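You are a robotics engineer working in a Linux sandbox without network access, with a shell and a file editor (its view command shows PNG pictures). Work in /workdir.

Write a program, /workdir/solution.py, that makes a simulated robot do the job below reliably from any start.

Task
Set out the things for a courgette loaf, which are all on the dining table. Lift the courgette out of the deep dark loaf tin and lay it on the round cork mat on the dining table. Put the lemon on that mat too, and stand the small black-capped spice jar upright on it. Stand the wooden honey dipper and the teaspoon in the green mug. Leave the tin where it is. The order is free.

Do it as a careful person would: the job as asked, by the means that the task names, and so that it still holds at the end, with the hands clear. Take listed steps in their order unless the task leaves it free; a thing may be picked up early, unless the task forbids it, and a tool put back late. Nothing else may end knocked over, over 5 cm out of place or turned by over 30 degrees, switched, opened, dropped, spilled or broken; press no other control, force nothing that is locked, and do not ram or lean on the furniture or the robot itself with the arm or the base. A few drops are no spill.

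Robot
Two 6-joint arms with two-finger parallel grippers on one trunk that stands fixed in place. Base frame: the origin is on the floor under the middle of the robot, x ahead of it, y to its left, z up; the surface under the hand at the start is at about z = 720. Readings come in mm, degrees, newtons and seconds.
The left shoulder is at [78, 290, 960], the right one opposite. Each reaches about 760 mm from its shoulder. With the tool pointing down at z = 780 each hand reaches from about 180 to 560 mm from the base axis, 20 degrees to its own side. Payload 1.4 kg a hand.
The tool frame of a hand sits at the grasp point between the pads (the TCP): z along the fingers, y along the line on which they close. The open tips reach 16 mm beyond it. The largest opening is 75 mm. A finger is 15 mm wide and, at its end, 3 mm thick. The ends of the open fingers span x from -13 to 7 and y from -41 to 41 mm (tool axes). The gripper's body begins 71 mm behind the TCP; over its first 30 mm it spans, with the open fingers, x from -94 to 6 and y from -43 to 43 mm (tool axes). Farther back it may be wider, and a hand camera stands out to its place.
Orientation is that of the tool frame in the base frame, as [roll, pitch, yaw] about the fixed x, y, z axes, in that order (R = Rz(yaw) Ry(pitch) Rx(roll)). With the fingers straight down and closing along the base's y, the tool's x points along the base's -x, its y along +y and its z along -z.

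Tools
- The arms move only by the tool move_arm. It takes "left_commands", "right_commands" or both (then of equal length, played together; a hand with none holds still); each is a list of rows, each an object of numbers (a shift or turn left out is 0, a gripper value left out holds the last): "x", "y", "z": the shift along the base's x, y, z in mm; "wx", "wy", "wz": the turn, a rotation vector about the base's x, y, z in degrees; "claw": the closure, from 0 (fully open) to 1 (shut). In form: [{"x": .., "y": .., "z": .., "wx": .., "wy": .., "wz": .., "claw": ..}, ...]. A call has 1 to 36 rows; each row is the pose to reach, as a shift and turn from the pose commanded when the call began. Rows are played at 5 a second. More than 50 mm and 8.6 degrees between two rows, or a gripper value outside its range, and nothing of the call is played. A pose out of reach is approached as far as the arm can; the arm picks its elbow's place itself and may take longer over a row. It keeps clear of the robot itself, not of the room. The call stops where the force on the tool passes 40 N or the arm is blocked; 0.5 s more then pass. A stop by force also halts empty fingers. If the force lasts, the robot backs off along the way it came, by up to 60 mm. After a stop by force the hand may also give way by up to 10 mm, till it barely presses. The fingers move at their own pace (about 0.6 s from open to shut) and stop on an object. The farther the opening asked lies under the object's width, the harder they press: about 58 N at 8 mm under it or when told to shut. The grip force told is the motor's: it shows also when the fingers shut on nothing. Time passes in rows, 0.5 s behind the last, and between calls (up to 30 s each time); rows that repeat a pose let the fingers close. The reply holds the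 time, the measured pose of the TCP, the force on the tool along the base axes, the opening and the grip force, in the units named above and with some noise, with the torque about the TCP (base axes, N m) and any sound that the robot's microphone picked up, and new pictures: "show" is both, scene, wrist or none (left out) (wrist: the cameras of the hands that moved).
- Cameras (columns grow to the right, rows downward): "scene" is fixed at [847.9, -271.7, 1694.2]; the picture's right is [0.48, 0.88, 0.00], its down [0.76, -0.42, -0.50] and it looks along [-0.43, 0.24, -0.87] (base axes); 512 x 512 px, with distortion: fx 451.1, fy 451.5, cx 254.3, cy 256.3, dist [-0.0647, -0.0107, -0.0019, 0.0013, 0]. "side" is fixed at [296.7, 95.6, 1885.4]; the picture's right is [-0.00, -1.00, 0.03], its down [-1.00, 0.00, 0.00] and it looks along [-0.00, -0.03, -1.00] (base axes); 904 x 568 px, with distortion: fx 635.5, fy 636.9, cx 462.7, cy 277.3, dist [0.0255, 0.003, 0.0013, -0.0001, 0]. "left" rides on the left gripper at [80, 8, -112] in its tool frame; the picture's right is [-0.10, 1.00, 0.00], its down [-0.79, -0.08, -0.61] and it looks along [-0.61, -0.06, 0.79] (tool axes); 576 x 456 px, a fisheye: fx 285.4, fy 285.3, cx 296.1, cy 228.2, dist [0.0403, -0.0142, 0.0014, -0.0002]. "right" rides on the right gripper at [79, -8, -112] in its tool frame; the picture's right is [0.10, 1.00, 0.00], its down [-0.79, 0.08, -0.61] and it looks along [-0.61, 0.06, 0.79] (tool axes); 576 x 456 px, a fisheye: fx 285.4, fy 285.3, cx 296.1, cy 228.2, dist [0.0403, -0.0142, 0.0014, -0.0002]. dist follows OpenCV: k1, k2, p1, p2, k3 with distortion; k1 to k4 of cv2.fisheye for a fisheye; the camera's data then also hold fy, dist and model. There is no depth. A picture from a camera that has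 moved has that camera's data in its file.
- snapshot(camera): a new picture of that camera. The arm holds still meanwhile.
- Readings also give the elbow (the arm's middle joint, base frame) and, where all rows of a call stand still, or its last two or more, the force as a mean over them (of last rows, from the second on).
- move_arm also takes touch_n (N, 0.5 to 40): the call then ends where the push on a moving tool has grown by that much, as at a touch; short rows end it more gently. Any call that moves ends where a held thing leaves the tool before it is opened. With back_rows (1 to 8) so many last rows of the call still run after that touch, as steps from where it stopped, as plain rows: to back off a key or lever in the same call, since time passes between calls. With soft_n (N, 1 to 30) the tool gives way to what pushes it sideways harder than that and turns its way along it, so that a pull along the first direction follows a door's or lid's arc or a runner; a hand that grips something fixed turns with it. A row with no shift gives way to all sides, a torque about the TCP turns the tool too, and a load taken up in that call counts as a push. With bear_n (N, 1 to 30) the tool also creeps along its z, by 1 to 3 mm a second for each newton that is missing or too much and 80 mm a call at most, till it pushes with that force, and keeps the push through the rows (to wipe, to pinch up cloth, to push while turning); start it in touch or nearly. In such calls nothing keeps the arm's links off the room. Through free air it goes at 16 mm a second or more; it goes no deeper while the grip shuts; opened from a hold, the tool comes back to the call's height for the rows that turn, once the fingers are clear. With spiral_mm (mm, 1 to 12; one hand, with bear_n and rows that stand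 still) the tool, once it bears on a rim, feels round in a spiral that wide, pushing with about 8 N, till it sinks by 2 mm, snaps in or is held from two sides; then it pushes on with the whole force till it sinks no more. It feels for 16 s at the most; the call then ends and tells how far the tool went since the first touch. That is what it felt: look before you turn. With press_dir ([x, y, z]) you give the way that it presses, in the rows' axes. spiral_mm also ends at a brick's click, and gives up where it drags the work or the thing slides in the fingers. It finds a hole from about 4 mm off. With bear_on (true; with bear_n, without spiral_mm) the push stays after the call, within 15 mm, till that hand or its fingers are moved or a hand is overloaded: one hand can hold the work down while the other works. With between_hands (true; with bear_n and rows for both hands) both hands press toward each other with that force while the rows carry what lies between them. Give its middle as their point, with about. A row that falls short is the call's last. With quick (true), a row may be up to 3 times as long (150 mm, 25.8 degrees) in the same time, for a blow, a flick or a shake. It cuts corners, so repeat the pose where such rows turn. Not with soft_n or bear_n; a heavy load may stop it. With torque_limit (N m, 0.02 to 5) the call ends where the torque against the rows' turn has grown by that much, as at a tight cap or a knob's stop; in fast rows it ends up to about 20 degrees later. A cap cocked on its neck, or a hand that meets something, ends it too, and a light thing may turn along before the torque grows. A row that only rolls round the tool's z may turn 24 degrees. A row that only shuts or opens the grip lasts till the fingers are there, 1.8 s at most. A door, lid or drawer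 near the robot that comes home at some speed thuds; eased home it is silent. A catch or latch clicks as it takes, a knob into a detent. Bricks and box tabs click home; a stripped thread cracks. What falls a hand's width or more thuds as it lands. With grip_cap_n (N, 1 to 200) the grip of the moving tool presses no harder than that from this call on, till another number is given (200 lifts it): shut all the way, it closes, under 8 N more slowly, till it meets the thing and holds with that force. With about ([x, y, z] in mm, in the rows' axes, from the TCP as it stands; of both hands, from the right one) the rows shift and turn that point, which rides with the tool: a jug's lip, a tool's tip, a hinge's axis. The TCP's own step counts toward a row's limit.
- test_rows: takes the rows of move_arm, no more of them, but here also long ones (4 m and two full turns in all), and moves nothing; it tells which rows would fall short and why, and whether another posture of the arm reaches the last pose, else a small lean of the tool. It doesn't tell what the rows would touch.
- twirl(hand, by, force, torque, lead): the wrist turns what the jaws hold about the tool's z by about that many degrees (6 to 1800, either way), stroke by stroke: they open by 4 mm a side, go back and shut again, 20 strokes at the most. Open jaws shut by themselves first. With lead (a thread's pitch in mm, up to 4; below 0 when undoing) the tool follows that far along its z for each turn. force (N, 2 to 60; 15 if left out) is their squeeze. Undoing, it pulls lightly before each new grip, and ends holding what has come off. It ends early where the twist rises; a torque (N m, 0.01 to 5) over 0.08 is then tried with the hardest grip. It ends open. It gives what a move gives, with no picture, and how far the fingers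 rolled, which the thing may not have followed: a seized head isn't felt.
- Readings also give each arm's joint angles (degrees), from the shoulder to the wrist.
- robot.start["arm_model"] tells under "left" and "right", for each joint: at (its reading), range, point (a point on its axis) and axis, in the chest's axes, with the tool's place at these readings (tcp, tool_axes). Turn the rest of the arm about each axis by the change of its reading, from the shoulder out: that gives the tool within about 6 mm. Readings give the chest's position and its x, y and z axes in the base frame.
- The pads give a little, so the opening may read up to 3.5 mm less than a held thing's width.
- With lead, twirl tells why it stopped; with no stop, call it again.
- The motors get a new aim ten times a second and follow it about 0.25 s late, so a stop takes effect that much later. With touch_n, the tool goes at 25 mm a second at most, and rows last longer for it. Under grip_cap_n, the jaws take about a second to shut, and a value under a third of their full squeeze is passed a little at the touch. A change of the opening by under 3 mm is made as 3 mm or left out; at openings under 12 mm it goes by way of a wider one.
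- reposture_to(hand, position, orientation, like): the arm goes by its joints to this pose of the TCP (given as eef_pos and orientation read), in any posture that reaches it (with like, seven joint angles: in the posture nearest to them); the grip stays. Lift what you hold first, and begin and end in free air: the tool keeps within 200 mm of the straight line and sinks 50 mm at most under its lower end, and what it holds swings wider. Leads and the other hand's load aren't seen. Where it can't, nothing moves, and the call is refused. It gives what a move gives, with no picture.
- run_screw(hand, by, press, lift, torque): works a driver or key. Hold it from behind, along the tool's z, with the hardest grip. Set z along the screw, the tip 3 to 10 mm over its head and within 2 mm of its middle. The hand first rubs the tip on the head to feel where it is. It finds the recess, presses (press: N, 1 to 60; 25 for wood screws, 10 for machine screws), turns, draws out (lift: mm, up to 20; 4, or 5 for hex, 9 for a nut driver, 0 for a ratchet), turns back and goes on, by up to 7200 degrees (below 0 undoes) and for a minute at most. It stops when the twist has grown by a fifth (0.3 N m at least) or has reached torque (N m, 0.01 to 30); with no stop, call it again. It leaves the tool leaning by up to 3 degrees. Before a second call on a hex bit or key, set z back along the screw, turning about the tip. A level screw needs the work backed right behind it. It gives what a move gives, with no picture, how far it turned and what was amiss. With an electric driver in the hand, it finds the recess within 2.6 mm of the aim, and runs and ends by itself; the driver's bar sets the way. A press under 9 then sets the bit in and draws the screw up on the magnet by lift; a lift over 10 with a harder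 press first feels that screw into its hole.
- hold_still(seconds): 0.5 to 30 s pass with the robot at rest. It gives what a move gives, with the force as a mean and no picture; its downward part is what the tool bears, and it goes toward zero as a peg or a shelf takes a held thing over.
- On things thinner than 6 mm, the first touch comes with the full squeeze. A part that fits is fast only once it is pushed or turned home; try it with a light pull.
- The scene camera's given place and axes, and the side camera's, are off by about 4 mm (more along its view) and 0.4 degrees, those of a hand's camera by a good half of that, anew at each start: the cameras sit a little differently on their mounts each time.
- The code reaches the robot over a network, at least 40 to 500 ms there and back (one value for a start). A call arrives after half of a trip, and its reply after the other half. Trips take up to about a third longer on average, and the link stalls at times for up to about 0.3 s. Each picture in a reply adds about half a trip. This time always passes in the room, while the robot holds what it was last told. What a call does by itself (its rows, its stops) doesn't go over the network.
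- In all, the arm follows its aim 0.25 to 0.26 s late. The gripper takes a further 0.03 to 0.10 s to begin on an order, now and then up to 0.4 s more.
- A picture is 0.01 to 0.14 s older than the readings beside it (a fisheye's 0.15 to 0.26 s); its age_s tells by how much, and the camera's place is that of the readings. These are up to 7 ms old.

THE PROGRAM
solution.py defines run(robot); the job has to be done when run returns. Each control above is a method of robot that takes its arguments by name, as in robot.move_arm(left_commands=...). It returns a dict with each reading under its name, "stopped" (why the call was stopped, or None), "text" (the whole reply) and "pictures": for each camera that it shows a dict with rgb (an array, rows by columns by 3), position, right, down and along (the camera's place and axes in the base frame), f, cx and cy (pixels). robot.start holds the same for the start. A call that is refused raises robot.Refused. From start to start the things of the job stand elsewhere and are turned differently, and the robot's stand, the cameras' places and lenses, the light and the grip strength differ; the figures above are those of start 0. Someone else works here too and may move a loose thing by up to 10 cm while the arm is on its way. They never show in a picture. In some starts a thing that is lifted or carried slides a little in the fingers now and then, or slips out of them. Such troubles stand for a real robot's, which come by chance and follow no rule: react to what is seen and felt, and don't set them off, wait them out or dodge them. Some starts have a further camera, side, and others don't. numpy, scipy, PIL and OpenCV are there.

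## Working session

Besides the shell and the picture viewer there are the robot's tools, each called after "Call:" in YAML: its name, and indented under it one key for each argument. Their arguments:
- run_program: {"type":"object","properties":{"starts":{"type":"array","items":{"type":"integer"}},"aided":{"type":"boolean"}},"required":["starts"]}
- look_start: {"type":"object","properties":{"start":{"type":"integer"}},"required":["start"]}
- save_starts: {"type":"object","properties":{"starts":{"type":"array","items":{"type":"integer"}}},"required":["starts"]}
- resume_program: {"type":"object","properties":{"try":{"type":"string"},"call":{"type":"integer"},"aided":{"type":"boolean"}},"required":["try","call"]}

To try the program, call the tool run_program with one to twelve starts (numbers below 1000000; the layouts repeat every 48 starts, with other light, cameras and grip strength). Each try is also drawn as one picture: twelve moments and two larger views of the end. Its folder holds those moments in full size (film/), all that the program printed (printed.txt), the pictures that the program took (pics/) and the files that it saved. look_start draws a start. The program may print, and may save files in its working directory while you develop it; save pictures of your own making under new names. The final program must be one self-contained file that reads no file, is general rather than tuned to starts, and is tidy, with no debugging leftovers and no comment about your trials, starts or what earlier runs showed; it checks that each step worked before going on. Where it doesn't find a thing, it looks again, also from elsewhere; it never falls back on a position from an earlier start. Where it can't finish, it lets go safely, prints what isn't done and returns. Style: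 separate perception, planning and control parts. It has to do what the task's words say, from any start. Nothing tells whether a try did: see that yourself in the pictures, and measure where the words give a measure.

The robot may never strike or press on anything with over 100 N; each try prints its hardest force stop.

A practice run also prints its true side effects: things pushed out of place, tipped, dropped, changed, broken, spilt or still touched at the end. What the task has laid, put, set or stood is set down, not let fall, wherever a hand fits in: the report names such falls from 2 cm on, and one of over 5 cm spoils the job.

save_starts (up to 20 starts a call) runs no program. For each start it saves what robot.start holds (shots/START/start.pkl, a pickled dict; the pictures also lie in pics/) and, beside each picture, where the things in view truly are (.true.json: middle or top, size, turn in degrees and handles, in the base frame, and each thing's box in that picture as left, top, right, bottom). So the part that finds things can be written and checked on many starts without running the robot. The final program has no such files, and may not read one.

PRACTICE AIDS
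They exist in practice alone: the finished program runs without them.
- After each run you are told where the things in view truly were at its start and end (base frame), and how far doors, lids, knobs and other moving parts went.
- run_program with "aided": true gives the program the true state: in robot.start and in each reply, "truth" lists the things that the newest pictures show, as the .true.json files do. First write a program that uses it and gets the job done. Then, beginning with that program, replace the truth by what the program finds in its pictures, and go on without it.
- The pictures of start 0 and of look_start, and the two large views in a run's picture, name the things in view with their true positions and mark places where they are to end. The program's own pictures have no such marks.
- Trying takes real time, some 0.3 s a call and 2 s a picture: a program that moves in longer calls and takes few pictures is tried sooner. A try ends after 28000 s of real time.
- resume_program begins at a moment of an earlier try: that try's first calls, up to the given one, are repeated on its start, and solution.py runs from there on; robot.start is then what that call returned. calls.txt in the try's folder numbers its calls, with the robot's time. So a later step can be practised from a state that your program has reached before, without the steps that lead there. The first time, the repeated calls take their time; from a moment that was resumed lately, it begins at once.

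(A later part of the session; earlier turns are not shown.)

```bash
cd /workdir/dev; cat parts/p3_control.py parts/p4_job.py
```

```text
# ----------------------------------------------------------------------------
# Control
# ----------------------------------------------------------------------------

MOST_ROWS = 36
# Paces: the most that the tool shifts, that it turns and that a joint turns in one row.
FREE_PACE, LOADED_PACE, NEAR_PACE = (42.0, 7.5, 12.0), (30.0, 6.5, 9.0), (11.0, 3.5, 2.0)
FRICTION = np.array([0.1, 0.05, 0.1, 0.15, 0.1, 0.1])
FRICTION_PER_NM = np.array([0.0, 0.055, 0.08, 0.1, 0.1, 0.0])
ON_THE_TABLE = {"bear_n": 3, "press_dir": [0, 0, -1]}


class Setback(Exception):
    """A step did not work as planned."""


class Arm:
    """Drives one arm and its gripper. Poses and joint angles are the true ones,
    as far as the calibration knows them."""

    def __init__(self, robot, side, calibration):
        self.robot = robot
        self.side = side
        self.calibration = calibration
        self.reply = robot.start
        self.lag = np.zeros(6)
        self.load = None
        self.slipped = False

    @property
    def reading(self):
        axes = Rotation.from_euler("xyz", self.reply[f"{self.side}_orientation"], degrees=True).as_matrix()
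        return Pose(np.array(self.reply[f"{self.side}_eef_pos"], float), axes)

    @property
    def motors(self):
        angles, mirror = self.reply[f"{self.side}_joint angles"], -SIDE[self.side]
        coarse = np.array([mirror * angles[0], angles[1], angles[3], angles[4],
                           mirror * (angles[5] - 90), mirror * angles[6]])
        fine = NOMINAL[self.side].joints(self.reading)
        return fine if (np.abs(fine - coarse) < 1).all() else coarse

    @property
    def joint_error(self):
        return self.calibration.joint_error(self.side, self.motors)

    @property
    def joints(self):
        return self.motors + self.joint_error

    @property
    def linkage(self):
        return self.calibration.linkage(self.side)

    @property
    def tool(self):
        return self.linkage.tool(self.joints)

    @property
    def opening(self):
        return self.reply[f"{self.side}_gripper_width"]

    def _call(self, rows, **options):
        try:
            self.reply = self.robot.move_arm(**{f"{self.side}_commands": rows}, **options)
        except self.robot.Refused as refusal:
            raise Setback(f"a move was refused: {refusal}") from refusal
        if self.reply["stopped"]:
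            self.slipped |= "left the tool" in self.reply["stopped"]
            raise Setback(f"a move was stopped: {self.reply['stopped']}")

    def _friction(self, motors):
        """The angles by which the joints trail their commands."""
        return FRICTION + FRICTION_PER_NM * np.abs(NOMINAL[self.side].torques(motors, 0.0))

    def _play(self, commands, opening=None, pressing=False):
        """Plays joint commands. In free air the lag behind them can only be friction's."""
        claw = {} if opening is None else {"claw": float(np.clip(1 - opening / FULL_OPENING, 0, 1))}
        while len(commands):
            origin, poses = NOMINAL[self.side].tool(self.motors + self.lag), NOMINAL[self.side].tool(commands)
            steps = np.hstack([poses.p - origin.p, rotation_vector(poses.R @ origin.R.T)])[:MOST_ROWS]
            count = np.append(length(steps[:, 3:]) < 160, False).argmin()
            self.lag = np.zeros(6)
            self._call([dict(zip(("x", "y", "z", "wx", "wy", "wz"), step.tolist()), **claw) for step in steps[:count]])
            most = np.inf if pressing else self._friction(self.motors) + 0.3
            self.lag, commands = np.clip(commands[count - 1] - self.motors, -most, most), commands[count:]
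            if length(self.reading.p - poses.p[count - 1]) > 60:
                raise Setback("the arm fell short of its aim")

    def follow(self, path, pace=None, opening=None, pressing=False):
        """Follows joint angles, with a soft start and stop. Each joint's command leads by its friction."""
        pace = pace or (FREE_PACE if self.load is None else LOADED_PACE)
        path = np.array([q - self.calibration.joint_error(self.side, q - self.joint_error) for q in path])
        path[0], lags = self.motors, [self.lag]
        for before, after in zip(path, path[1:]):
            band = self._friction(after)
            lags.append(np.clip(lags[-1] + 3 * (after - before), np.minimum(-band, lags[-1]), np.maximum(band, lags[-1])))
        path = path + lags
        poses = NOMINAL[self.side].tool(path)
        steps = [length(np.diff(poses.p, axis=0)), length(rotation_vector(poses.R[1:] @ transposed(poses.R[:-1]))),
                 np.abs(np.diff(path, axis=0)).max(1)]
        progress = np.append(0, np.cumsum((np.transpose(steps) / pace).max(1) + 1e-6))
        rows = np.arange(int(np.ceil(progress[-1])) + 2)
        speeds = np.minimum(np.minimum(rows, rows[::-1]) + 0.5, 2)
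        moments = progress[-1] * np.cumsum(speeds) / speeds.sum()
        self._play(np.column_stack([np.interp(moments, progress, q) for q in path.T]), opening, pressing)

    def straight(self, goal, opening=None, pressing=False):
        path = self.linkage.joints(self.tool.towards(goal, np.linspace(0, 1, 9)))
        path = path[np.isfinite(path).all(1)]
        if len(path) < 7:
            raise Setback("a pose is out of reach")
        self.follow(path, NEAR_PACE, opening, pressing)

    def settle(self, goal, within):
        """Goes straight to a pose and corrects what friction leaves."""
        for attempt in range(6):
            self.straight(goal)
            miss = length(goal.p - self.tool.p)
            if miss < within + 0.6 * attempt:
                break
            if attempt and miss > 10:
                raise Setback("something holds the hand back")

    def land(self, goal):
        """Sinks through a pose, step by step, till what the hand holds bears it up."""
        self.straight(goal.shifted(28 * Z))
        for height in np.arange(21, -30, -7):
            before = self.tool.p[2]
            self.straight(goal.shifted(height * Z), pressing=True)
            if self.tool.p[2] > max(goal.p[2] + height + 4, before - 3):
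                return self.relax()
        raise Setback("nothing bears it up")

    def relax(self):
        """Takes back what the command lies beyond the arm."""
        self._play(self.motors[None])

    def bear_down(self):
        """Sets the fingertips lightly on the table."""
        self._call([{"z": 0.0}] * 6, **ON_THE_TABLE)

    def grip(self, force, on_the_table=False):
        """Shuts the fingers, which they do slowly under a small force."""
        self.slipped = False
        rows = [{"claw": 1.0}] * (14 if force < 8 else 8)
        self._call(rows, grip_cap_n=force, **(ON_THE_TABLE if on_the_table else {}))

    def open(self, opening):
        self._call([{"claw": 1 - opening / FULL_OPENING}] * 2)


# ----------------------------------------------------------------------------
# The job
# ----------------------------------------------------------------------------

# The things in the order of work, each with the arm that is tried first.
USUAL_SIDE = {"courgette": "right", "lemon": "right", "jar": "right", "dipper": "left", "spoon": "left"}
OTHER_SIDE = {"left": "right", "right": "left"}
GRIP_FORCE = {"courgette": 16, "lemon": 10, "jar": 20, "dipper": 15, "spoon": 7}
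HELD_WIDTH = {"courgette": (28, 54), "lemon": (42, 72), "jar": (30, 52), "dipper": (3, 16), "spoon": (0.4, 16)}
MASS = {"courgette": 0.25, "lemon": 0.11, "jar": 0.1, "dipper": 0.02, "spoon": 0.02}
SURVEY = {"left": [(540, 260), (400, 60), (270, 200)], "right": [(500, -160), (470, 60), (270, -20)]}
OUTSKIRTS = [(380, 330), (650, 120), (350, -260), (650, -200), (560, -420), (230, 100)]
PARKED = np.array([60.0, -5, 95, 80, 0, 0])
ROUNDS, ATTEMPTS = 3, 4


class Job:
    def __init__(self, robot):
        self.robot = robot
        self.calibration = Calibration()
        self.arms = {side: Arm(robot, side, self.calibration) for side in SIDE}
        self.scene = Scene(self.calibration)
        self.missing = set()

    # Looking

    def view(self, name):
        """A new view of a camera, and whether the camera's place could be checked in it."""
        camera = Camera(self.robot.snapshot(camera=name)["pictures"][name])
        others = [(arm.linkage, arm.joints, arm.opening) for arm in self.arms.values() if arm.side != name]
        if name == "scene":
            hidden = arms_mask(self.calibration.scene_camera(camera), others)
            if self.calibration.map is None:
                self.calibration.take_map(camera, hidden)
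            return View(name, self.calibration.scene_camera(camera), hidden, self.calibration), True
        arm = self.arms[name]
        hidden = (hand_mask(self.calibration.mounted(name, camera, arm.motors), arm.opening)
                  | arms_mask(self.calibration.hand_camera(name, camera, arm.motors), others))
        checked = self.calibration.register(name, camera, arm.motors, hidden)
        return View(name, self.calibration.hand_camera(name, camera, arm.motors), hidden, self.calibration), checked

    def look(self, *names):
        views = [self.view(name)[0] for name in names]
        loads = [arm.load.moved(arm.tool) for arm in self.arms.values() if arm.load]
        self.scene.update(views, *loads)
        return views

    def survey(self):
        """Looks over the table with every camera, which also shows where the hands truly are."""
        self.park_both()
        views = [self.view("scene")]
        for arm in self.arms.values():
            for xy in SURVEY[arm.side]:
                with suppress(Setback):
                    self.visit(arm, np.array([*xy, TABLE_Z]), 340)
                    views.append(self.view(arm.side))
        self.scene.update([view for view, checked in views if checked])

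    def find(self, name):
        """Looks for a thing from ever other places, till it is seen. Tells whether it was."""
        thing, lines = self.scene.things.get(name), []
        targets = [thing.centre] * 3 if thing else []
        targets += [np.array([*xy, TABLE_Z]) for xy in SURVEY["left"] + SURVEY["right"] + OUTSKIRTS]
        for count, target in enumerate(targets):
            if self.scene.is_sure(name) or name in self.missing:
                break
            with suppress(Setback):
                if count == 2:
                    self.park_both()
                    self.look("scene")
                if not self.scene.is_sure(name):
                    arm = self.arms["left" if target[1] > 30 else "right"]
                    self.visit(arm, target, 400 if name == "tin" else 270, avoid=lines[-2:])
                    lines.append(target - self.look(arm.side, "scene")[0].camera.pose.p)
        if not self.scene.is_sure(name):
            self.missing.add(name)
        return self.scene.is_sure(name)

    # Moving

    def planner(self, arm):
        other = self.arms[OTHER_SIDE[arm.side]]
        elbow, wrist, tool = other.linkage.frames(other.joints)
        parts = [Capsule(other.linkage.base.p, elbow, 60), Capsule(elbow, wrist.p, 60),
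                 Capsule(wrist.p, tool.p, 60), Capsule(*tool.place(np.array([[-75.0, 0, -90], [80, 0, -120]])), 45)]
        return Planner(arm.linkage, arm.joint_error, self.scene, parts)

    def travel(self, arm, goal, opening=FULL_OPENING):
        opening = arm.opening if arm.load else opening
        path = self.planner(arm).path(arm.joints, goal, max(arm.opening, opening), arm.load)
        if path is None:
            raise Setback("there is no free way")
        arm.follow(path, opening=None if arm.load else opening)

    def draw_back(self, arm, name=None):
        arm.straight(self.planner(arm).way_out(arm.joints, arm.opening, name))

    def park(self, arm):
        goal = PARKED * [SIDE[arm.side], 1, 1, 1, 1, 1]
        for _ in range(3):
            if length(goal - arm.motors) < 6:
                return
            try:
                self.travel(arm, goal + arm.joint_error)
            except Setback:
                with suppress(Setback):
                    self.draw_back(arm)

    def park_both(self):
        for arm in self.arms.values():
            self.park(arm)

    def visit(self, arm, target, distance, **wishes):
        self.park(self.arms[OTHER_SIDE[arm.side]])
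        q = self.planner(arm).viewpoint(arm.joints, target, distance, **wishes)
        if q is None:
            raise Setback("there is no viewpoint")
        self.travel(arm, q)

    # Taking

    def choose(self, name):
        """An arm and a grasp that get the thing to its goal, else such as get it to a better place."""
        thing = self.scene.things[name]
        for spots in (Planner.goal_spots, Planner.spots_on_table):
            for side in (USUAL_SIDE[name], OTHER_SIDE[USUAL_SIDE[name]]):
                self.park(self.arms[OTHER_SIDE[side]])
                planner = self.planner(self.arms[side])
                grasp, _, _ = planner.pick_and_place(thing, planner.grasps(thing), spots(planner, thing))
                if grasp is not None:
                    return self.arms[side], grasp
        return None, None

    def aim_anew(self, arm, name, grasp):
        """Looks at the thing from where the hand is and adapts the grasp to what is seen."""
        before = self.scene.things[name]
        self.look(arm.side)
        seen = self.scene.things[name]
        if not self.scene.is_sure(name) or length(seen.ends() - before.ends()).max() > 18:
            raise Setback("it isn't where it was")
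        grasp = self.planner(arm).regrasp(grasp, before, seen)
        if grasp is None:
            raise Setback("there is no room for the hand")
        return grasp

    def take(self, arm, name, grasp):
        """Picks a thing up. Returns the spot from which it came."""
        self.travel(arm, arm.linkage.joints(grasp.backed(HOVER)), grasp.opening)
        above = 5 * Z * (name in UTENSILS)
        for back in (30, 0):
            grasp = self.aim_anew(arm, name, grasp)
            arm.settle(grasp.backed(back).shifted(above), 2.5)
        grasp = self.aim_anew(arm, name, grasp)
        if length(grasp.tool.p + above - arm.tool.p) > 4:
            arm.settle(grasp.tool.shifted(above), 2.5)
        if name in UTENSILS:
            arm.bear_down()
        if arm.tool.p[2] > grasp.tool.p[2] + 8:
            raise Setback("the fingers don't get down to it")
        arm.grip(GRIP_FORCE[name], on_the_table=name in UTENSILS)
        if not HELD_WIDTH[name][0] < arm.opening < HELD_WIDTH[name][1]:
            raise Setback("the fingers didn't get it")
        drift = (grasp.tool.p - arm.tool.p) @ arm.tool.R * [1, 0, 1]
        arm.load = Thing.at(name, grasp.hold.inverse().shifted(drift))
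        self.calibration.load[arm.side] = MASS[name]
        self.scene.take(name)
        origin = Spot(arm.tool * arm.load.frame(), grasp.lift, 0.0)
        with suppress(Setback):
            arm.settle(arm.tool.shifted(grasp.lift), 6)
        return origin

    # Putting

    @staticmethod
    def holds(arm):
        return not arm.slipped and arm.opening > HELD_WIDTH["spoon"][0]

    def check_load(self, arm):
        """Makes sure that the thing is still in the hand, and looks how it sits there."""
        if not self.holds(arm):
            raise Setback("it slipped from the fingers")
        views = self.look(arm.side, "scene")
        if arm.load.name in UTENSILS:
            arm.load = self.scene.fit_load(arm.load, arm.tool, views)

    def go_above(self, arm, spot):
        self.travel(arm, arm.linkage.joints((spot.frame * arm.load.frame().inverse()).shifted(spot.entry)))

    def lay_down(self, arm, spot):
        self.go_above(arm, spot)
        before = dict(self.scene.things)
        self.check_load(arm)
        if any(length(thing.centre - before.get(name, thing).centre) > 20 for name, thing in self.scene.things.items()):
            raise Setback("something has been moved")
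        arm.land(spot.frame * arm.load.frame().inverse())

    def stand_in_mug(self, arm, spot):
        planned = self.scene.things["mug"].centre
        self.go_above(arm, spot)
        for stage, depths in enumerate([(0, 0.55), (1,)]):
            before = arm.load
            self.check_load(arm)
            shift = self.scene.things["mug"].centre - planned
            if not self.scene.is_sure("mug") or length(shift) > 12:
                raise Setback("the mug isn't where it was")
            if length(arm.load.ends() - before.ends()).max() > 12:
                raise Setback("it has moved in the fingers")
            tool = spot.frame.shifted(shift) * arm.load.frame().inverse()
            if stage == 0:
                arm.settle(tool.shifted(spot.entry), 2.5)
                arm.straight(tool.shifted(0.55 * spot.entry))
            else:
                arm.straight(tool, pressing=True)
        if arm.load.moved(arm.tool).lowest() > MUG_FLOOR + 38:
            raise Setback("something is in its way in the mug")
        arm.relax()

    def deliver(self, arm, origin):
        """Sets the load down at its goal; failing that on the table, or where it came from."""
        for spots in [Planner.goal_spots] * 3 + [Planner.spots_on_table] * 2 + [None] * 2:
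            into_mug = spots is Planner.goal_spots and arm.load.name in UTENSILS
            try:
                self.check_load(arm)
                if into_mug and not self.scene.is_sure("mug"):
                    self.park(arm)
                    continue
                planner = self.planner(arm)
                spot = planner.place(arm.load, arm.joints, spots(planner, arm.load)) if spots else origin
                if spot is not None:
                    return (self.stand_in_mug if into_mug else self.lay_down)(arm, spot)
            except Setback:
                if not self.holds(arm):
                    raise
                with suppress(Setback):
                    rise = (MUG_RIM + 12 + SLIDE if into_mug else MAT_Z + LIFT) - arm.load.moved(arm.tool).lowest()
                    arm.straight(arm.tool.shifted(max(rise, 0) * Z))
        load = arm.load.moved(arm.tool)
        arm.land(arm.tool.shifted((self.scene.support(load) - load.lowest()) * Z))

    def let_go(self, arm, name):
        if arm.load:
            self.scene.release(arm.load.moved(arm.tool))
            arm.load, self.calibration.load[arm.side] = None, 0.0
        with suppress(Setback):
            if arm.opening < release_opening(name) - 3:
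                arm.open(release_opening(name))
            self.draw_back(arm, name)

    # The whole

    def set_out(self, name):
        """Brings one thing to its goal, and looks whether it is there."""
        for _ in range(ATTEMPTS):
            for other in WEIGHTS:
                self.find(other)
            needed = [name, "mug"] if name in UTENSILS else [name]
            if self.scene.is_done(name) or not all(map(self.scene.is_sure, needed)):
                return
            arm, grasp = self.choose(name)
            if arm is None:
                return
            try:
                self.deliver(arm, self.take(arm, name, grasp))
                self.let_go(arm, name)
                if name not in UTENSILS:
                    self.look(arm.side, "scene")
            except Setback:
                self.let_go(arm, name)
                self.scene.doubted.add(name)
        self.find(name)

    def run(self):
        self.survey()
        for _ in range(ROUNDS):
            self.missing.clear()
            for name in USUAL_SIDE:
                self.set_out(name)
            self.park_both()
            self.look("scene")
            undone = [name for name in USUAL_SIDE if not self.scene.is_done(name)]
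            if not undone:
                return
        print("Not done:", ", ".join(undone))


def run(robot):
    Job(robot).run()
```

```bash
cd /workdir/dev; cat parts/z_log.py; echo ------; cat t55.py; echo ------; cat t54.py; echo -----; cat inmug.py; echo -----; cat t58.py t59.py; echo ----; cat vw.py; echo; cat t42.py
```

```text
import pickle, time, functools, traceback
np.set_printoptions(precision=1, suppress=True, linewidth=200)
_plain_run, _plain_view, _LOG = run, Job.view, []
_TRUTH, _CALLS, _START, _LINES, _JOB, _NEW = [None, 0], [], [None], [], [None], {}
_NAMES = {'courgette': 'courgette', 'round place mat': 'mat', 'lemon': 'lemon', 'jar of cinnamon': 'jar', 'honey dipper': 'dipper',
          'stoneware mug': 'mug', 'teaspoon': 'spoon', 'loaf tin': 'tin', 'orange': 'orange'}


def _log(*words, loud=False):
    line = f'c{_TRUTH[1]} v{len(_LOG) - 1} ' + ' '.join(str(round(w, 1) if isinstance(w, float) else w) for w in words)
    _LINES.append(line)
    if loud:
        print(line[:160])


def _logged_view(self, name):
    _JOB[0] = self
    view, checked = _plain_view(self, name)
    camera = view.camera
    _LOG.append(dict(name=name, rgb=camera.rgb, p=camera.pose.p, R=camera.pose.R, focal=camera.focal, middle=camera.middle, dist=camera.dist,
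                     fisheye=camera.fisheye, hidden=np.packbits(view.hidden), truth=_TRUTH[0], look=self.scene.looks, call=_TRUTH[1],
                     mat=self.calibration.part('mat').copy(), table=self.calibration.part('table').copy(), registered=_NEW.pop('registered', None),
                     things={n: dict(vars(t)) for n, t in self.scene.things.items()}, doubted=set(self.scene.doubted), unseen=set(self.scene.unseen),
                     arms={s: dict(q=a.joints, base=self.calibration.part((s, 'base')).copy(), opening=a.opening,
                                   load=a.load and dict(vars(a.load))) for s, a in self.arms.items()}))
    _NEW.update({_NAMES[t['name']]: (len(_LOG), t) for t in _TRUTH[0] or []})
    return view, checked


Job.view = _logged_view


def _after(cls, name, report):
    plain = getattr(cls, name)

    @functools.wraps(plain)
    def hooked(self, *a, **k):
        result = plain(self, *a, **k)
        report(self, result, *a, **k)
        return result
    setattr(cls, name, hooked)


def _true(name):
    """The newest truth in the calibration's frame."""
    if name in _NEW and _NEW[name][0] >= len(_LOG) - 1:
        t = _NEW[name][1]
        mat = [t for t in _START[0]['truth'] if 'mat' in t['name']][0]['centre'][:2]
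        return t, np.array(t['centre']) + np.append(_JOB[0].calibration.part('mat') - mat, 0)
    return None, None


def _load_report(job, _, arm):
    t, centre = _true(arm.load.name)
    th = arm.load.moved(arm.tool)
    _log('  load', arm.load.name, arm.load.centre, arm.load.axis * 100, 'width', arm.opening, 'z', th.lowest(), th.highest(),
         *(('| off', (centre - th.centre) @ arm.tool.R, 'yaw', t['yaw'], float(azimuth(th.axis)), 'tilt', t['tilt'],
            float(np.degrees(np.arcsin(th.axis[2]))), t['foot_top_z']) if t else ()))


def _things_report(job, _, *names):
    words = []
    for name, th in job.scene.things.items():
        t, centre = _true(name)
        if t and name != 'mat':
            off = centre - th.centre - (19.5 * heading(t['yaw']) if name == 'mug' else 0)
            yaw = 0 if name in ('jar', 'orange') else float(t['yaw'] - azimuth(th.across if name == 'mug' else th.axis) + 180) % 360 - 180
            if name in ('tin', 'lemon'):
                yaw = (yaw + 90) % 180 - 90
            if name in ('lemon',):
                off = off + 3.5 * heading(t['yaw'])
            if job.scene.in_mug(th):
                words += [name + '(mug)', off, round(yaw)] if length(off) > 10 else []
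            elif length(off) > 4 or abs(yaw) > 5:
                words += [name, off, round(yaw)]
    _log('  look', *names, *(('doubted', sorted(job.scene.doubted)) if job.scene.doubted else ()), *(('unseen', sorted(job.scene.unseen)) if job.scene.unseen else ()), *words)


_after(Calibration, 'register', lambda c, ok, *a: _NEW.update(registered=ok) or ok or _log('  no registration'))
_after(Arm, 'settle', lambda arm, _, goal, *a: _log('  miss', goal.p - arm.tool.p))
_after(Arm, 'land', lambda arm, ok, goal: _log('  landed', ok, arm.tool.p - goal.p, arm.reply[arm.side + '_contact_force']))
_after(Arm, 'grip', lambda arm, *a, **k: _log('  gripped', arm.opening, arm.reply[arm.side + '_finger_force']))
_after(Job, 'visit', lambda job, _, arm, target, *a, **k: _log('  visit', arm.side, target))
_after(Job, 'survey', _things_report)
_after(Job, 'stand_in_mug', lambda job, _, arm, spot: _log('  stood', arm.load.moved(arm.tool).centre - spot.frame.p, arm.reply[arm.side + '_contact_force']))
_after(Planner, 'pick_and_place', lambda p, r, thing, g, s: _log(thing.name, p.linkage.side, 'grasps', len(g), 'spots', len(s), 'cost', float(r[2]),
       *(() if r[0] is None else ('hold', r[0].hold.p, 'axis', r[0].hold.R[0] * 100, 'open', float(r[0].opening)))))
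_after(Planner, 'place', lambda p, r, load, q, s: _log('  place', len(s), *(('none',) if r is None else (r.frame.p, r.frame.R[:, 0] * 100))))
_after(Job, 'check_load', _load_report)
_after(Job, 'look', _things_report)
Setback.__init__ = lambda self, why: (Exception.__init__(self, why), _log('SETBACK', why, loud=True))[0]


class _Spy:
    def __init__(self, robot):
        self._robot = robot

    def __getattr__(self, key):
        value = getattr(self._robot, key)
        if key not in ('snapshot', 'move_arm', 'hold_still'):
            return value

        def call(**arguments):
            reply = value(**arguments)
            _TRUTH[1] += 1
            _CALLS.append((key, arguments, {k: ({c: {a: b for a, b in p.items() if a != 'rgb'} for c, p in v.items()} if k == 'pictures' and v else v) for k, v in reply.items()}))
            if key == 'snapshot':
                _TRUTH[0] = reply.get('truth')
            for line in reply.get('text', '').splitlines():
                if key != 'snapshot' and not line.startswith(('left', 'right', 'time_s', 'chest', 'truth')):
                    _log('  says', line[:300])
            return reply
        return call


def run(robot):
    began = time.process_time()
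    _START[0] = robot.start
    try:
        _plain_run(_Spy(robot))
    except Exception:
        _log(traceback.format_exc())
        print(traceback.format_exc()[-400:])
    finally:
        print('calls', _TRUTH[1], 'views', len(_LOG), 'cpu', round(time.process_time() - began))
        open('log.txt', 'w').write('\n'.join(_LINES) + '\n')
        pickle.dump((robot.start, _CALLS), open('calls.pkl', 'wb'))
        pickle.dump(_LOG, open('views.pkl', 'wb'))
------
from data import *
exec(parts('p0','p1a','p1b','p1c_th'))
PAD=np.array([-4.,0,10])
def seat(load,tool,camera,hidden,backdrop):
    change=np.abs(log_colours(camera.rgb,0.6)-backdrop).sum(-1)
    known=~hidden&np.isfinite(change)
    change=ramp(np.nan_to_num(change),0.08,0.35).astype(np.float32)
    scale=camera.focal[0]/length(tool.p-camera.pose.p)
    def spots(radius):
        return (masked_blur(change,known,radius*scale)-masked_blur(change,known,3*radius*scale))*known
    pivot,swing,slide=grid(np.arange(-44,45,2),np.arange(-12,13,2),np.arange(-8,29,4))
    pad=load.centre-load.axis*((load.centre-PAD)@load.axis)
    axes=turn(Y,pivot)@turn(unit(np.cross(load.axis,Y)),swing)
    frames=Pose(pad+apply(axes,load.centre+np.outer(slide,load.axis)-pad),axes@load.frame().R)
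    head,handle=(camera.project((tool*frames).place(np.outer(along,X))) for along in (np.arange(38,63,6),np.arange(-68,30,7)))
    seen=sample(spots(6),head).mean(-1)+0.7*sample(spots(2),handle).mean(-1)
    prior=0.03*(np.log1p((pivot/6)**2)+(swing/6)**2+1.5*np.log1p((slide/5)**2))
    best=(seen-prior).argmax(); zero=prior.argmin()
    return Thing.at(load.name,frames[best]),(pivot[best],swing[best],slide[best]),seen[best],seen[zero],sample(known,head)[zero].mean()
cases=pickle.load(open('loads.pkl','rb')); ims=[]
for c in cases:
    v=c['v']; cam=camera_of(v,globals()); load=Thing(**c['load']); tool=Pose(*c['tool'])
    if load.name!=sys.argv[1]: continue
    t0=time.time(); new,par,s,s0,k=seat(load,tool,cam,hidden_of(v),c['back'].astype(np.float32)); dt=time.time()-t0
    a,b=load.moved(tool),new.moved(tool)
    e=lambda th:(c['true']-th.centre)@tool.R if len(c['true']) else np.zeros(3)
    print(c['tag'],'low %.0f w %.1f'%(a.lowest(),c['width']),np.array(par),'seen %.2f was %.2f known %.1f'%(s,s0,k),'err before',e(a),'after',e(b),'head moved %.0f'%length(a.ends()[1]-b.ends()[1]))
    if a.lowest()>812:
        px=cam.project(a.centre+25*a.axis); im=np.clip(crop(v,px,40,320)*1.3,0,255).astype(np.uint8)
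        for th,col in ((a,(0,0,255)),(b,(0,255,0))):
            for s_ in (-70,0,30,50,70):
                q=(cam.project(th.centre+s_*th.axis)-np.rint(px)+40.5)*4; cv2.circle(im,(int(q[0]),int(q[1])),2,col,-1)
        cv2.putText(im,c['tag'],(3,18),0,.5,(0,255,255),1); ims.append(im)
mont(ims,'a.png',6,320)
------
# cache the cases for the load fit
from data import *
exec(parts('p0','p1a','p1b','p1c_th'))
cases=[]
for d in sorted(glob.glob('/workdir/runs/01[0134]_*')):
    run=os.path.basename(d)
    if not os.path.exists(d+'/views.pkl'): continue
    V=views(run); st,C=calls(run); back=None; mat0=np.array([t for t in st['truth'] if 'mat' in t['name']][0]['centre'][:2]); last={}
    for i,v in enumerate(V):
        if v['name']!='scene':
            last.update(v['things']); continue
        cam=camera_of(v,globals()); hid=hidden_of(v); col=log_colours(v['rgb'],0.6).astype(np.float32)
        held=[(Thing(**a['load']),Linkage(s,a['base']).tool(a['q'])) for s,a in v['arms'].items() if a['load']]
        cover=hid.copy()
        if held:
            load,tool=held[0]; th=load.moved(tool); P=paint(th,cam.project,hid.shape); cover|=grown(P>0,18)
            if load.name in last and back is not None:
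                back[grown(paint(Thing(**last.pop(load.name)),cam.project,hid.shape)>0,5)]=np.nan
            if load.name in UTENSILS and th.axis[2]<-.5:
                t=[t for t in v['truth'] if NAMES[t['name']]==load.name]
                cases.append(dict(tag=f"{run[1:3]}:{run.split('start')[1]}:{i}",v={k:v[k] for k in ('rgb','p','R','focal','middle','dist','fisheye','hidden')},back=back.astype(np.float16),load=vars(load),tool=(tool.p,tool.R),
                                  true=t and np.array(t[0]['centre'])+np.append(v['mat']-mat0,0),width=[a['opening'] for a in v['arms'].values() if a['load']][0]))
        if back is None: back=np.full_like(col,np.nan)
        back[~cover]=col[~cover]
        last.update(v['things'])
print(len(cases)); pickle.dump(cases,open('loads.pkl','wb'))
-----
def seen_in_mug(name, mug, view):
    """How many millimetres of a utensil's handle show as a thin line across the mug's rim, and its pose."""
    mouth = mug.centre * [1, 1, 0] + MUG_RIM * Z
    camera, cut = view.camera.window(view.camera.project(mouth), 200, 1 / view.sharpness(mouth))
    known = cut(view.free)
    colours = log_colours(camera.rgb, 0.8) - view.white.astype(np.float32)
    likeness = evidence("dipper", colours, known, 1.0)
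    if name == "spoon":
        others = np.maximum(likeness, evidence("mug", colours, known, 1.0))
        likeness = evidence(name, colours, known, 1.2) * ~grown(others > 0.5, 1)
    likeness = cv2.dilate((likeness * known).astype(np.float32), disc(2))
    towards, skew = grid(np.arange(0, 360, 3), np.arange(-45, 46, 5))
    steps = np.append(np.arange(-30, -3, 2), np.arange(8, 37, 2))
    line = mouth + (MUG_INNER_RADIUS - 1) * heading(towards)[:, None] + steps[:, None] * heading(towards + skew)[:, None]
    on, left, right = (sample(likeness, camera.project(line + side * heading(towards + skew + 90)[:, None])) for side in (0, -9, 9))
    ridge = 2 * np.maximum(on - np.maximum(left, right) * K[0] - (left + right) / 2 * K[1], 0)
    inner, outer = ridge[:, steps < 0].sum(-1), ridge[:, steps > 0].sum(-1)
    shown = 2 * np.sqrt(inner * outer) if K[2] else inner + outer
    best = shown.argmax()
    return shown[best], leaning(name, mug, -15 * heading(towards[best] + 2 * skew[best])[:2], towards[best])
import os
K=eval(os.environ.get('K','(0,1,1)'))
-----
# cache close views of the mug
from data import *
exec(parts('p0','p1a','p1b','p1c_th'))
cases=[]
for d in sorted(glob.glob('/workdir/runs/01[0134]_*')):
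    run=os.path.basename(d)
    if not os.path.exists(d+'/views.pkl'): continue
    V=labelled(run,globals()); n={}
    for i,v in enumerate(V):
        if v['name']=='scene' or 'mug' not in v['true'] or v['held']: continue
        mug=Thing(**v['things']['mug']) if 'mug' in v['things'] else v['true']['mug']; ray=mug.centre+44*Z-v['p']
        if length(ray)>400 or not v['cam'].shows(v['cam'].project(mug.centre+44*Z),20) or ray[2]>-60: continue
        inside=tuple(k for k in UTENSILS if k in v['other'] and v['other'][k][1]['foot_top_z'][1]>800)
        n[inside]=n.get(inside,0)+1
        if n[inside]>(12 if inside else 4): continue
        cases.append(dict(tag=f"{run[1:3]}:{run.split('start')[1]}:{i}",v={k:v[k] for k in ('name','rgb','p','R','focal','middle','dist','fisheye','hidden','mat','table')},mug=vars(mug),inside={k:v['other'][k] for k in inside}))
print(len(cases)); pickle.dump(cases,open('mugs.pkl','wb'))
from data import *
exec(parts('p0','p1a','p1b','p1c_th'))
cv2.setNumThreads(1)
class Cal:
    v=None
    def part(s,k): return s.v[k]
    def edge_room(s,xy): return s.v['table'][2]-length(xy-s.v['table'][:2])
exec(open('inmug.py').read())
cases=pickle.load(open('mugs.pkl','rb')); R=[]; ims=[]
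for c in cases:
    v=c['v']; cal=Cal(); cal.v=v; cam=camera_of(v,globals()); view=View(v['name'],cam,hidden_of(v),cal); view.white=bare_marble(v['rgb'],view.marble)[1]; mug=Thing(**c['mug'])
    ray=mug.centre+44*Z-v['p']
    for name in UTENSILS:
        t0=time.time(); s,th=seen_in_mug(name,mug,view); dt=time.time()-t0
        e=length((th.centre-c['inside'][name][0])) if name in c['inside'] else -1
        R.append((name,name in c['inside'],s,c['tag'],length(ray),angle_between(ray,-Z),e,len(c['inside']),th,c))
print(dt)
for name in UTENSILS:
    for inside in (True,False):
        S=sorted([r for r in R if r[0]==name and r[1]==inside and r[5]<35 and r[4]<330],key=lambda r:r[2]*(1 if inside else -1))
        print(name,inside,len(S),'pct',np.percentile([r[2] for r in S],[0,10,25,50,75,90,100]))
        print('   ',*['%s %.0f(d%.0f s%.0f e%.0f)'%(r[3],r[2],r[4],r[5],r[6]) for r in S[:8]])
        if inside: print('    near top views',*['%.0f/e%.0f'%(r[2],r[6]) for r in S if r[5]<22 and r[4]<280])
        for r in S[:6]:
            v=r[9]['v']; cam=camera_of(v,globals()); mug=Thing(**r[9]['mug']); cc=mug.centre+44*Z; rad=int(95*cam.focal[0]/length(cc-v['p'])); px=cam.project(cc)
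            im=np.clip(crop(v,px,rad,320)*1.2,0,255).astype(np.uint8)
            for s_ in (-66,-40,-15,15):
                q=(cam.project(r[8].centre+s_*r[8].axis)-np.rint(px)+rad+.5)*160/rad; cv2.circle(im,(int(q[0]),int(q[1])),2,(0,0,255),-1)
            cv2.putText(im,'%s %s %s %.0f'%(r[3],name,inside,r[2]),(3,18),0,.5,(0,255,255),1); ims.append(im)
mont(ims,'a.png',6,320)
----
import pickle,numpy as np,cv2,sys,time
from mont import mont
np.set_printoptions(precision=1,suppress=True,linewidth=200)
def parts(*names): return ''.join(open('/workdir/dev/parts/'+[f for f in __import__('os').listdir('/workdir/dev/parts') if f.startswith(n)][0]).read() for n in names)
def views(run): return pickle.load(open(f'/workdir/runs/{run}/views.pkl','rb'))
def calls(run): return pickle.load(open(f'/workdir/runs/{run}/calls.pkl','rb'))
def rd(r,h):
    from scipy.spatial.transform import Rotation
    return np.array(r[h+'_eef_pos']),Rotation.from_euler('xyz',r[h+'_orientation'],degrees=True).as_matrix()
def camera_of(v,G):
    c=G['Camera'].__new__(G['Camera']); c.rgb=v['rgb']; c.pose=G['Pose'](v['p'],v['R']); c.focal,c.middle,c.dist,c.fisheye=v['focal'],v['middle'],v['dist'],v['fisheye']; return c
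def hidden_of(v): return np.unpackbits(v['hidden'])[:v['rgb'][...,0].size].reshape(v['rgb'].shape[:2])>0
def crop(v,px,r,size):
    im=np.pad(v['rgb'][:,:,::-1],((r,r),(r,r),(0,0))); x,y=np.clip(np.rint(px).astype(int),0,np.array(v['rgb'].shape[1::-1])-1)
    return cv2.resize(im[y:y+2*r,x:x+2*r],(size,size),interpolation=cv2.INTER_CUBIC)

# replay logged views through Scene
from data import *
exec(parts('p0','p1a','p1b','p1c_th'))
cv2.setNumThreads(1)
class Cal:
    v=None
    def part(s,k): return s.v[k]
    def edge_room(s,xy): return s.v['table'][2]-length(xy-s.v['table'][:2])
def err(th,t):
    o=th.centre-t.centre
    if th.name=='lemon': o=o-3.5*t.axis
    yaw=(azimuth(th.across)-azimuth(t.across)+180)%360-180
    if th.name in('lemon','tin'): yaw=(yaw+90)%180-90
    if th.name=='orange' or th.name=='jar' and t.upright: yaw=0 if th.upright else 99
    return np.array([o@t.axis,o@t.across,yaw]) if not t.upright else np.array([o[0],o[1],yaw])
def replay(run,upto=999):
    V=labelled(run,globals()); cal=Cal(); sc=Scene(cal); groups=[]; out=[]
    ns=next(i for i,v in enumerate(V) if i>0 and v['name']=='right' and v['arms']['right']['q'] is not None and v['p'][2]<960)
    groups=[list(range(ns))]
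    for i in range(ns,len(V)):
        if groups[-1][0]>0 and V[i]['look']==V[groups[-1][0]]['look']: groups[-1].append(i)
        else: groups.append([i])
    last=None
    for g in groups:
        if g[0]>upto: break
        v=cal.v=V[g[-1]]; load=None
        for s,a in v['arms'].items():
            if a['load']: load=Thing(**a['load']).moved(Linkage(s,a['base']).tool(a['q']))
        if load and sc.held!=load.name:
            sc.things.setdefault(load.name,load); sc.take(load.name)
        if not load and sc.held:
            if sc.held in v['things']: sc.release(Thing(**v['things'][sc.held]))
            else: sc.lose()
        views=[]
        for i in g: cal.v=V[i]; views.append(View(V[i]['name'],V[i]['cam'],V[i]['hid'],cal))
        t0=time.time(); sc.update(views,load); dt=time.time()-t0
        E={n:err(sc.things[n],t) for n,t in v['true'].items() if n in sc.things and n!='mat'}
        nxt=V[g[-1]+1]['held'] if g[-1]+1<len(V) else []
        out.append(dict(run=run,g=g,E=E,doubted=set(sc.doubted),dt=dt,things=dict(sc.things),grasp=nxt[0] if nxt and not load else None,held=sc.held,other=v['other']))
    return out
if __name__=='__main__':
    out=[]
    for run in RUNS[int(sys.argv[1])::2]: out+=replay(run,int(sys.argv[2]))
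    for o in out: o['things']={n:vars(t) for n,t in o['things'].items()}
    pickle.dump(out,open(f'rep{sys.argv[1]}.pkl','wb'))
```

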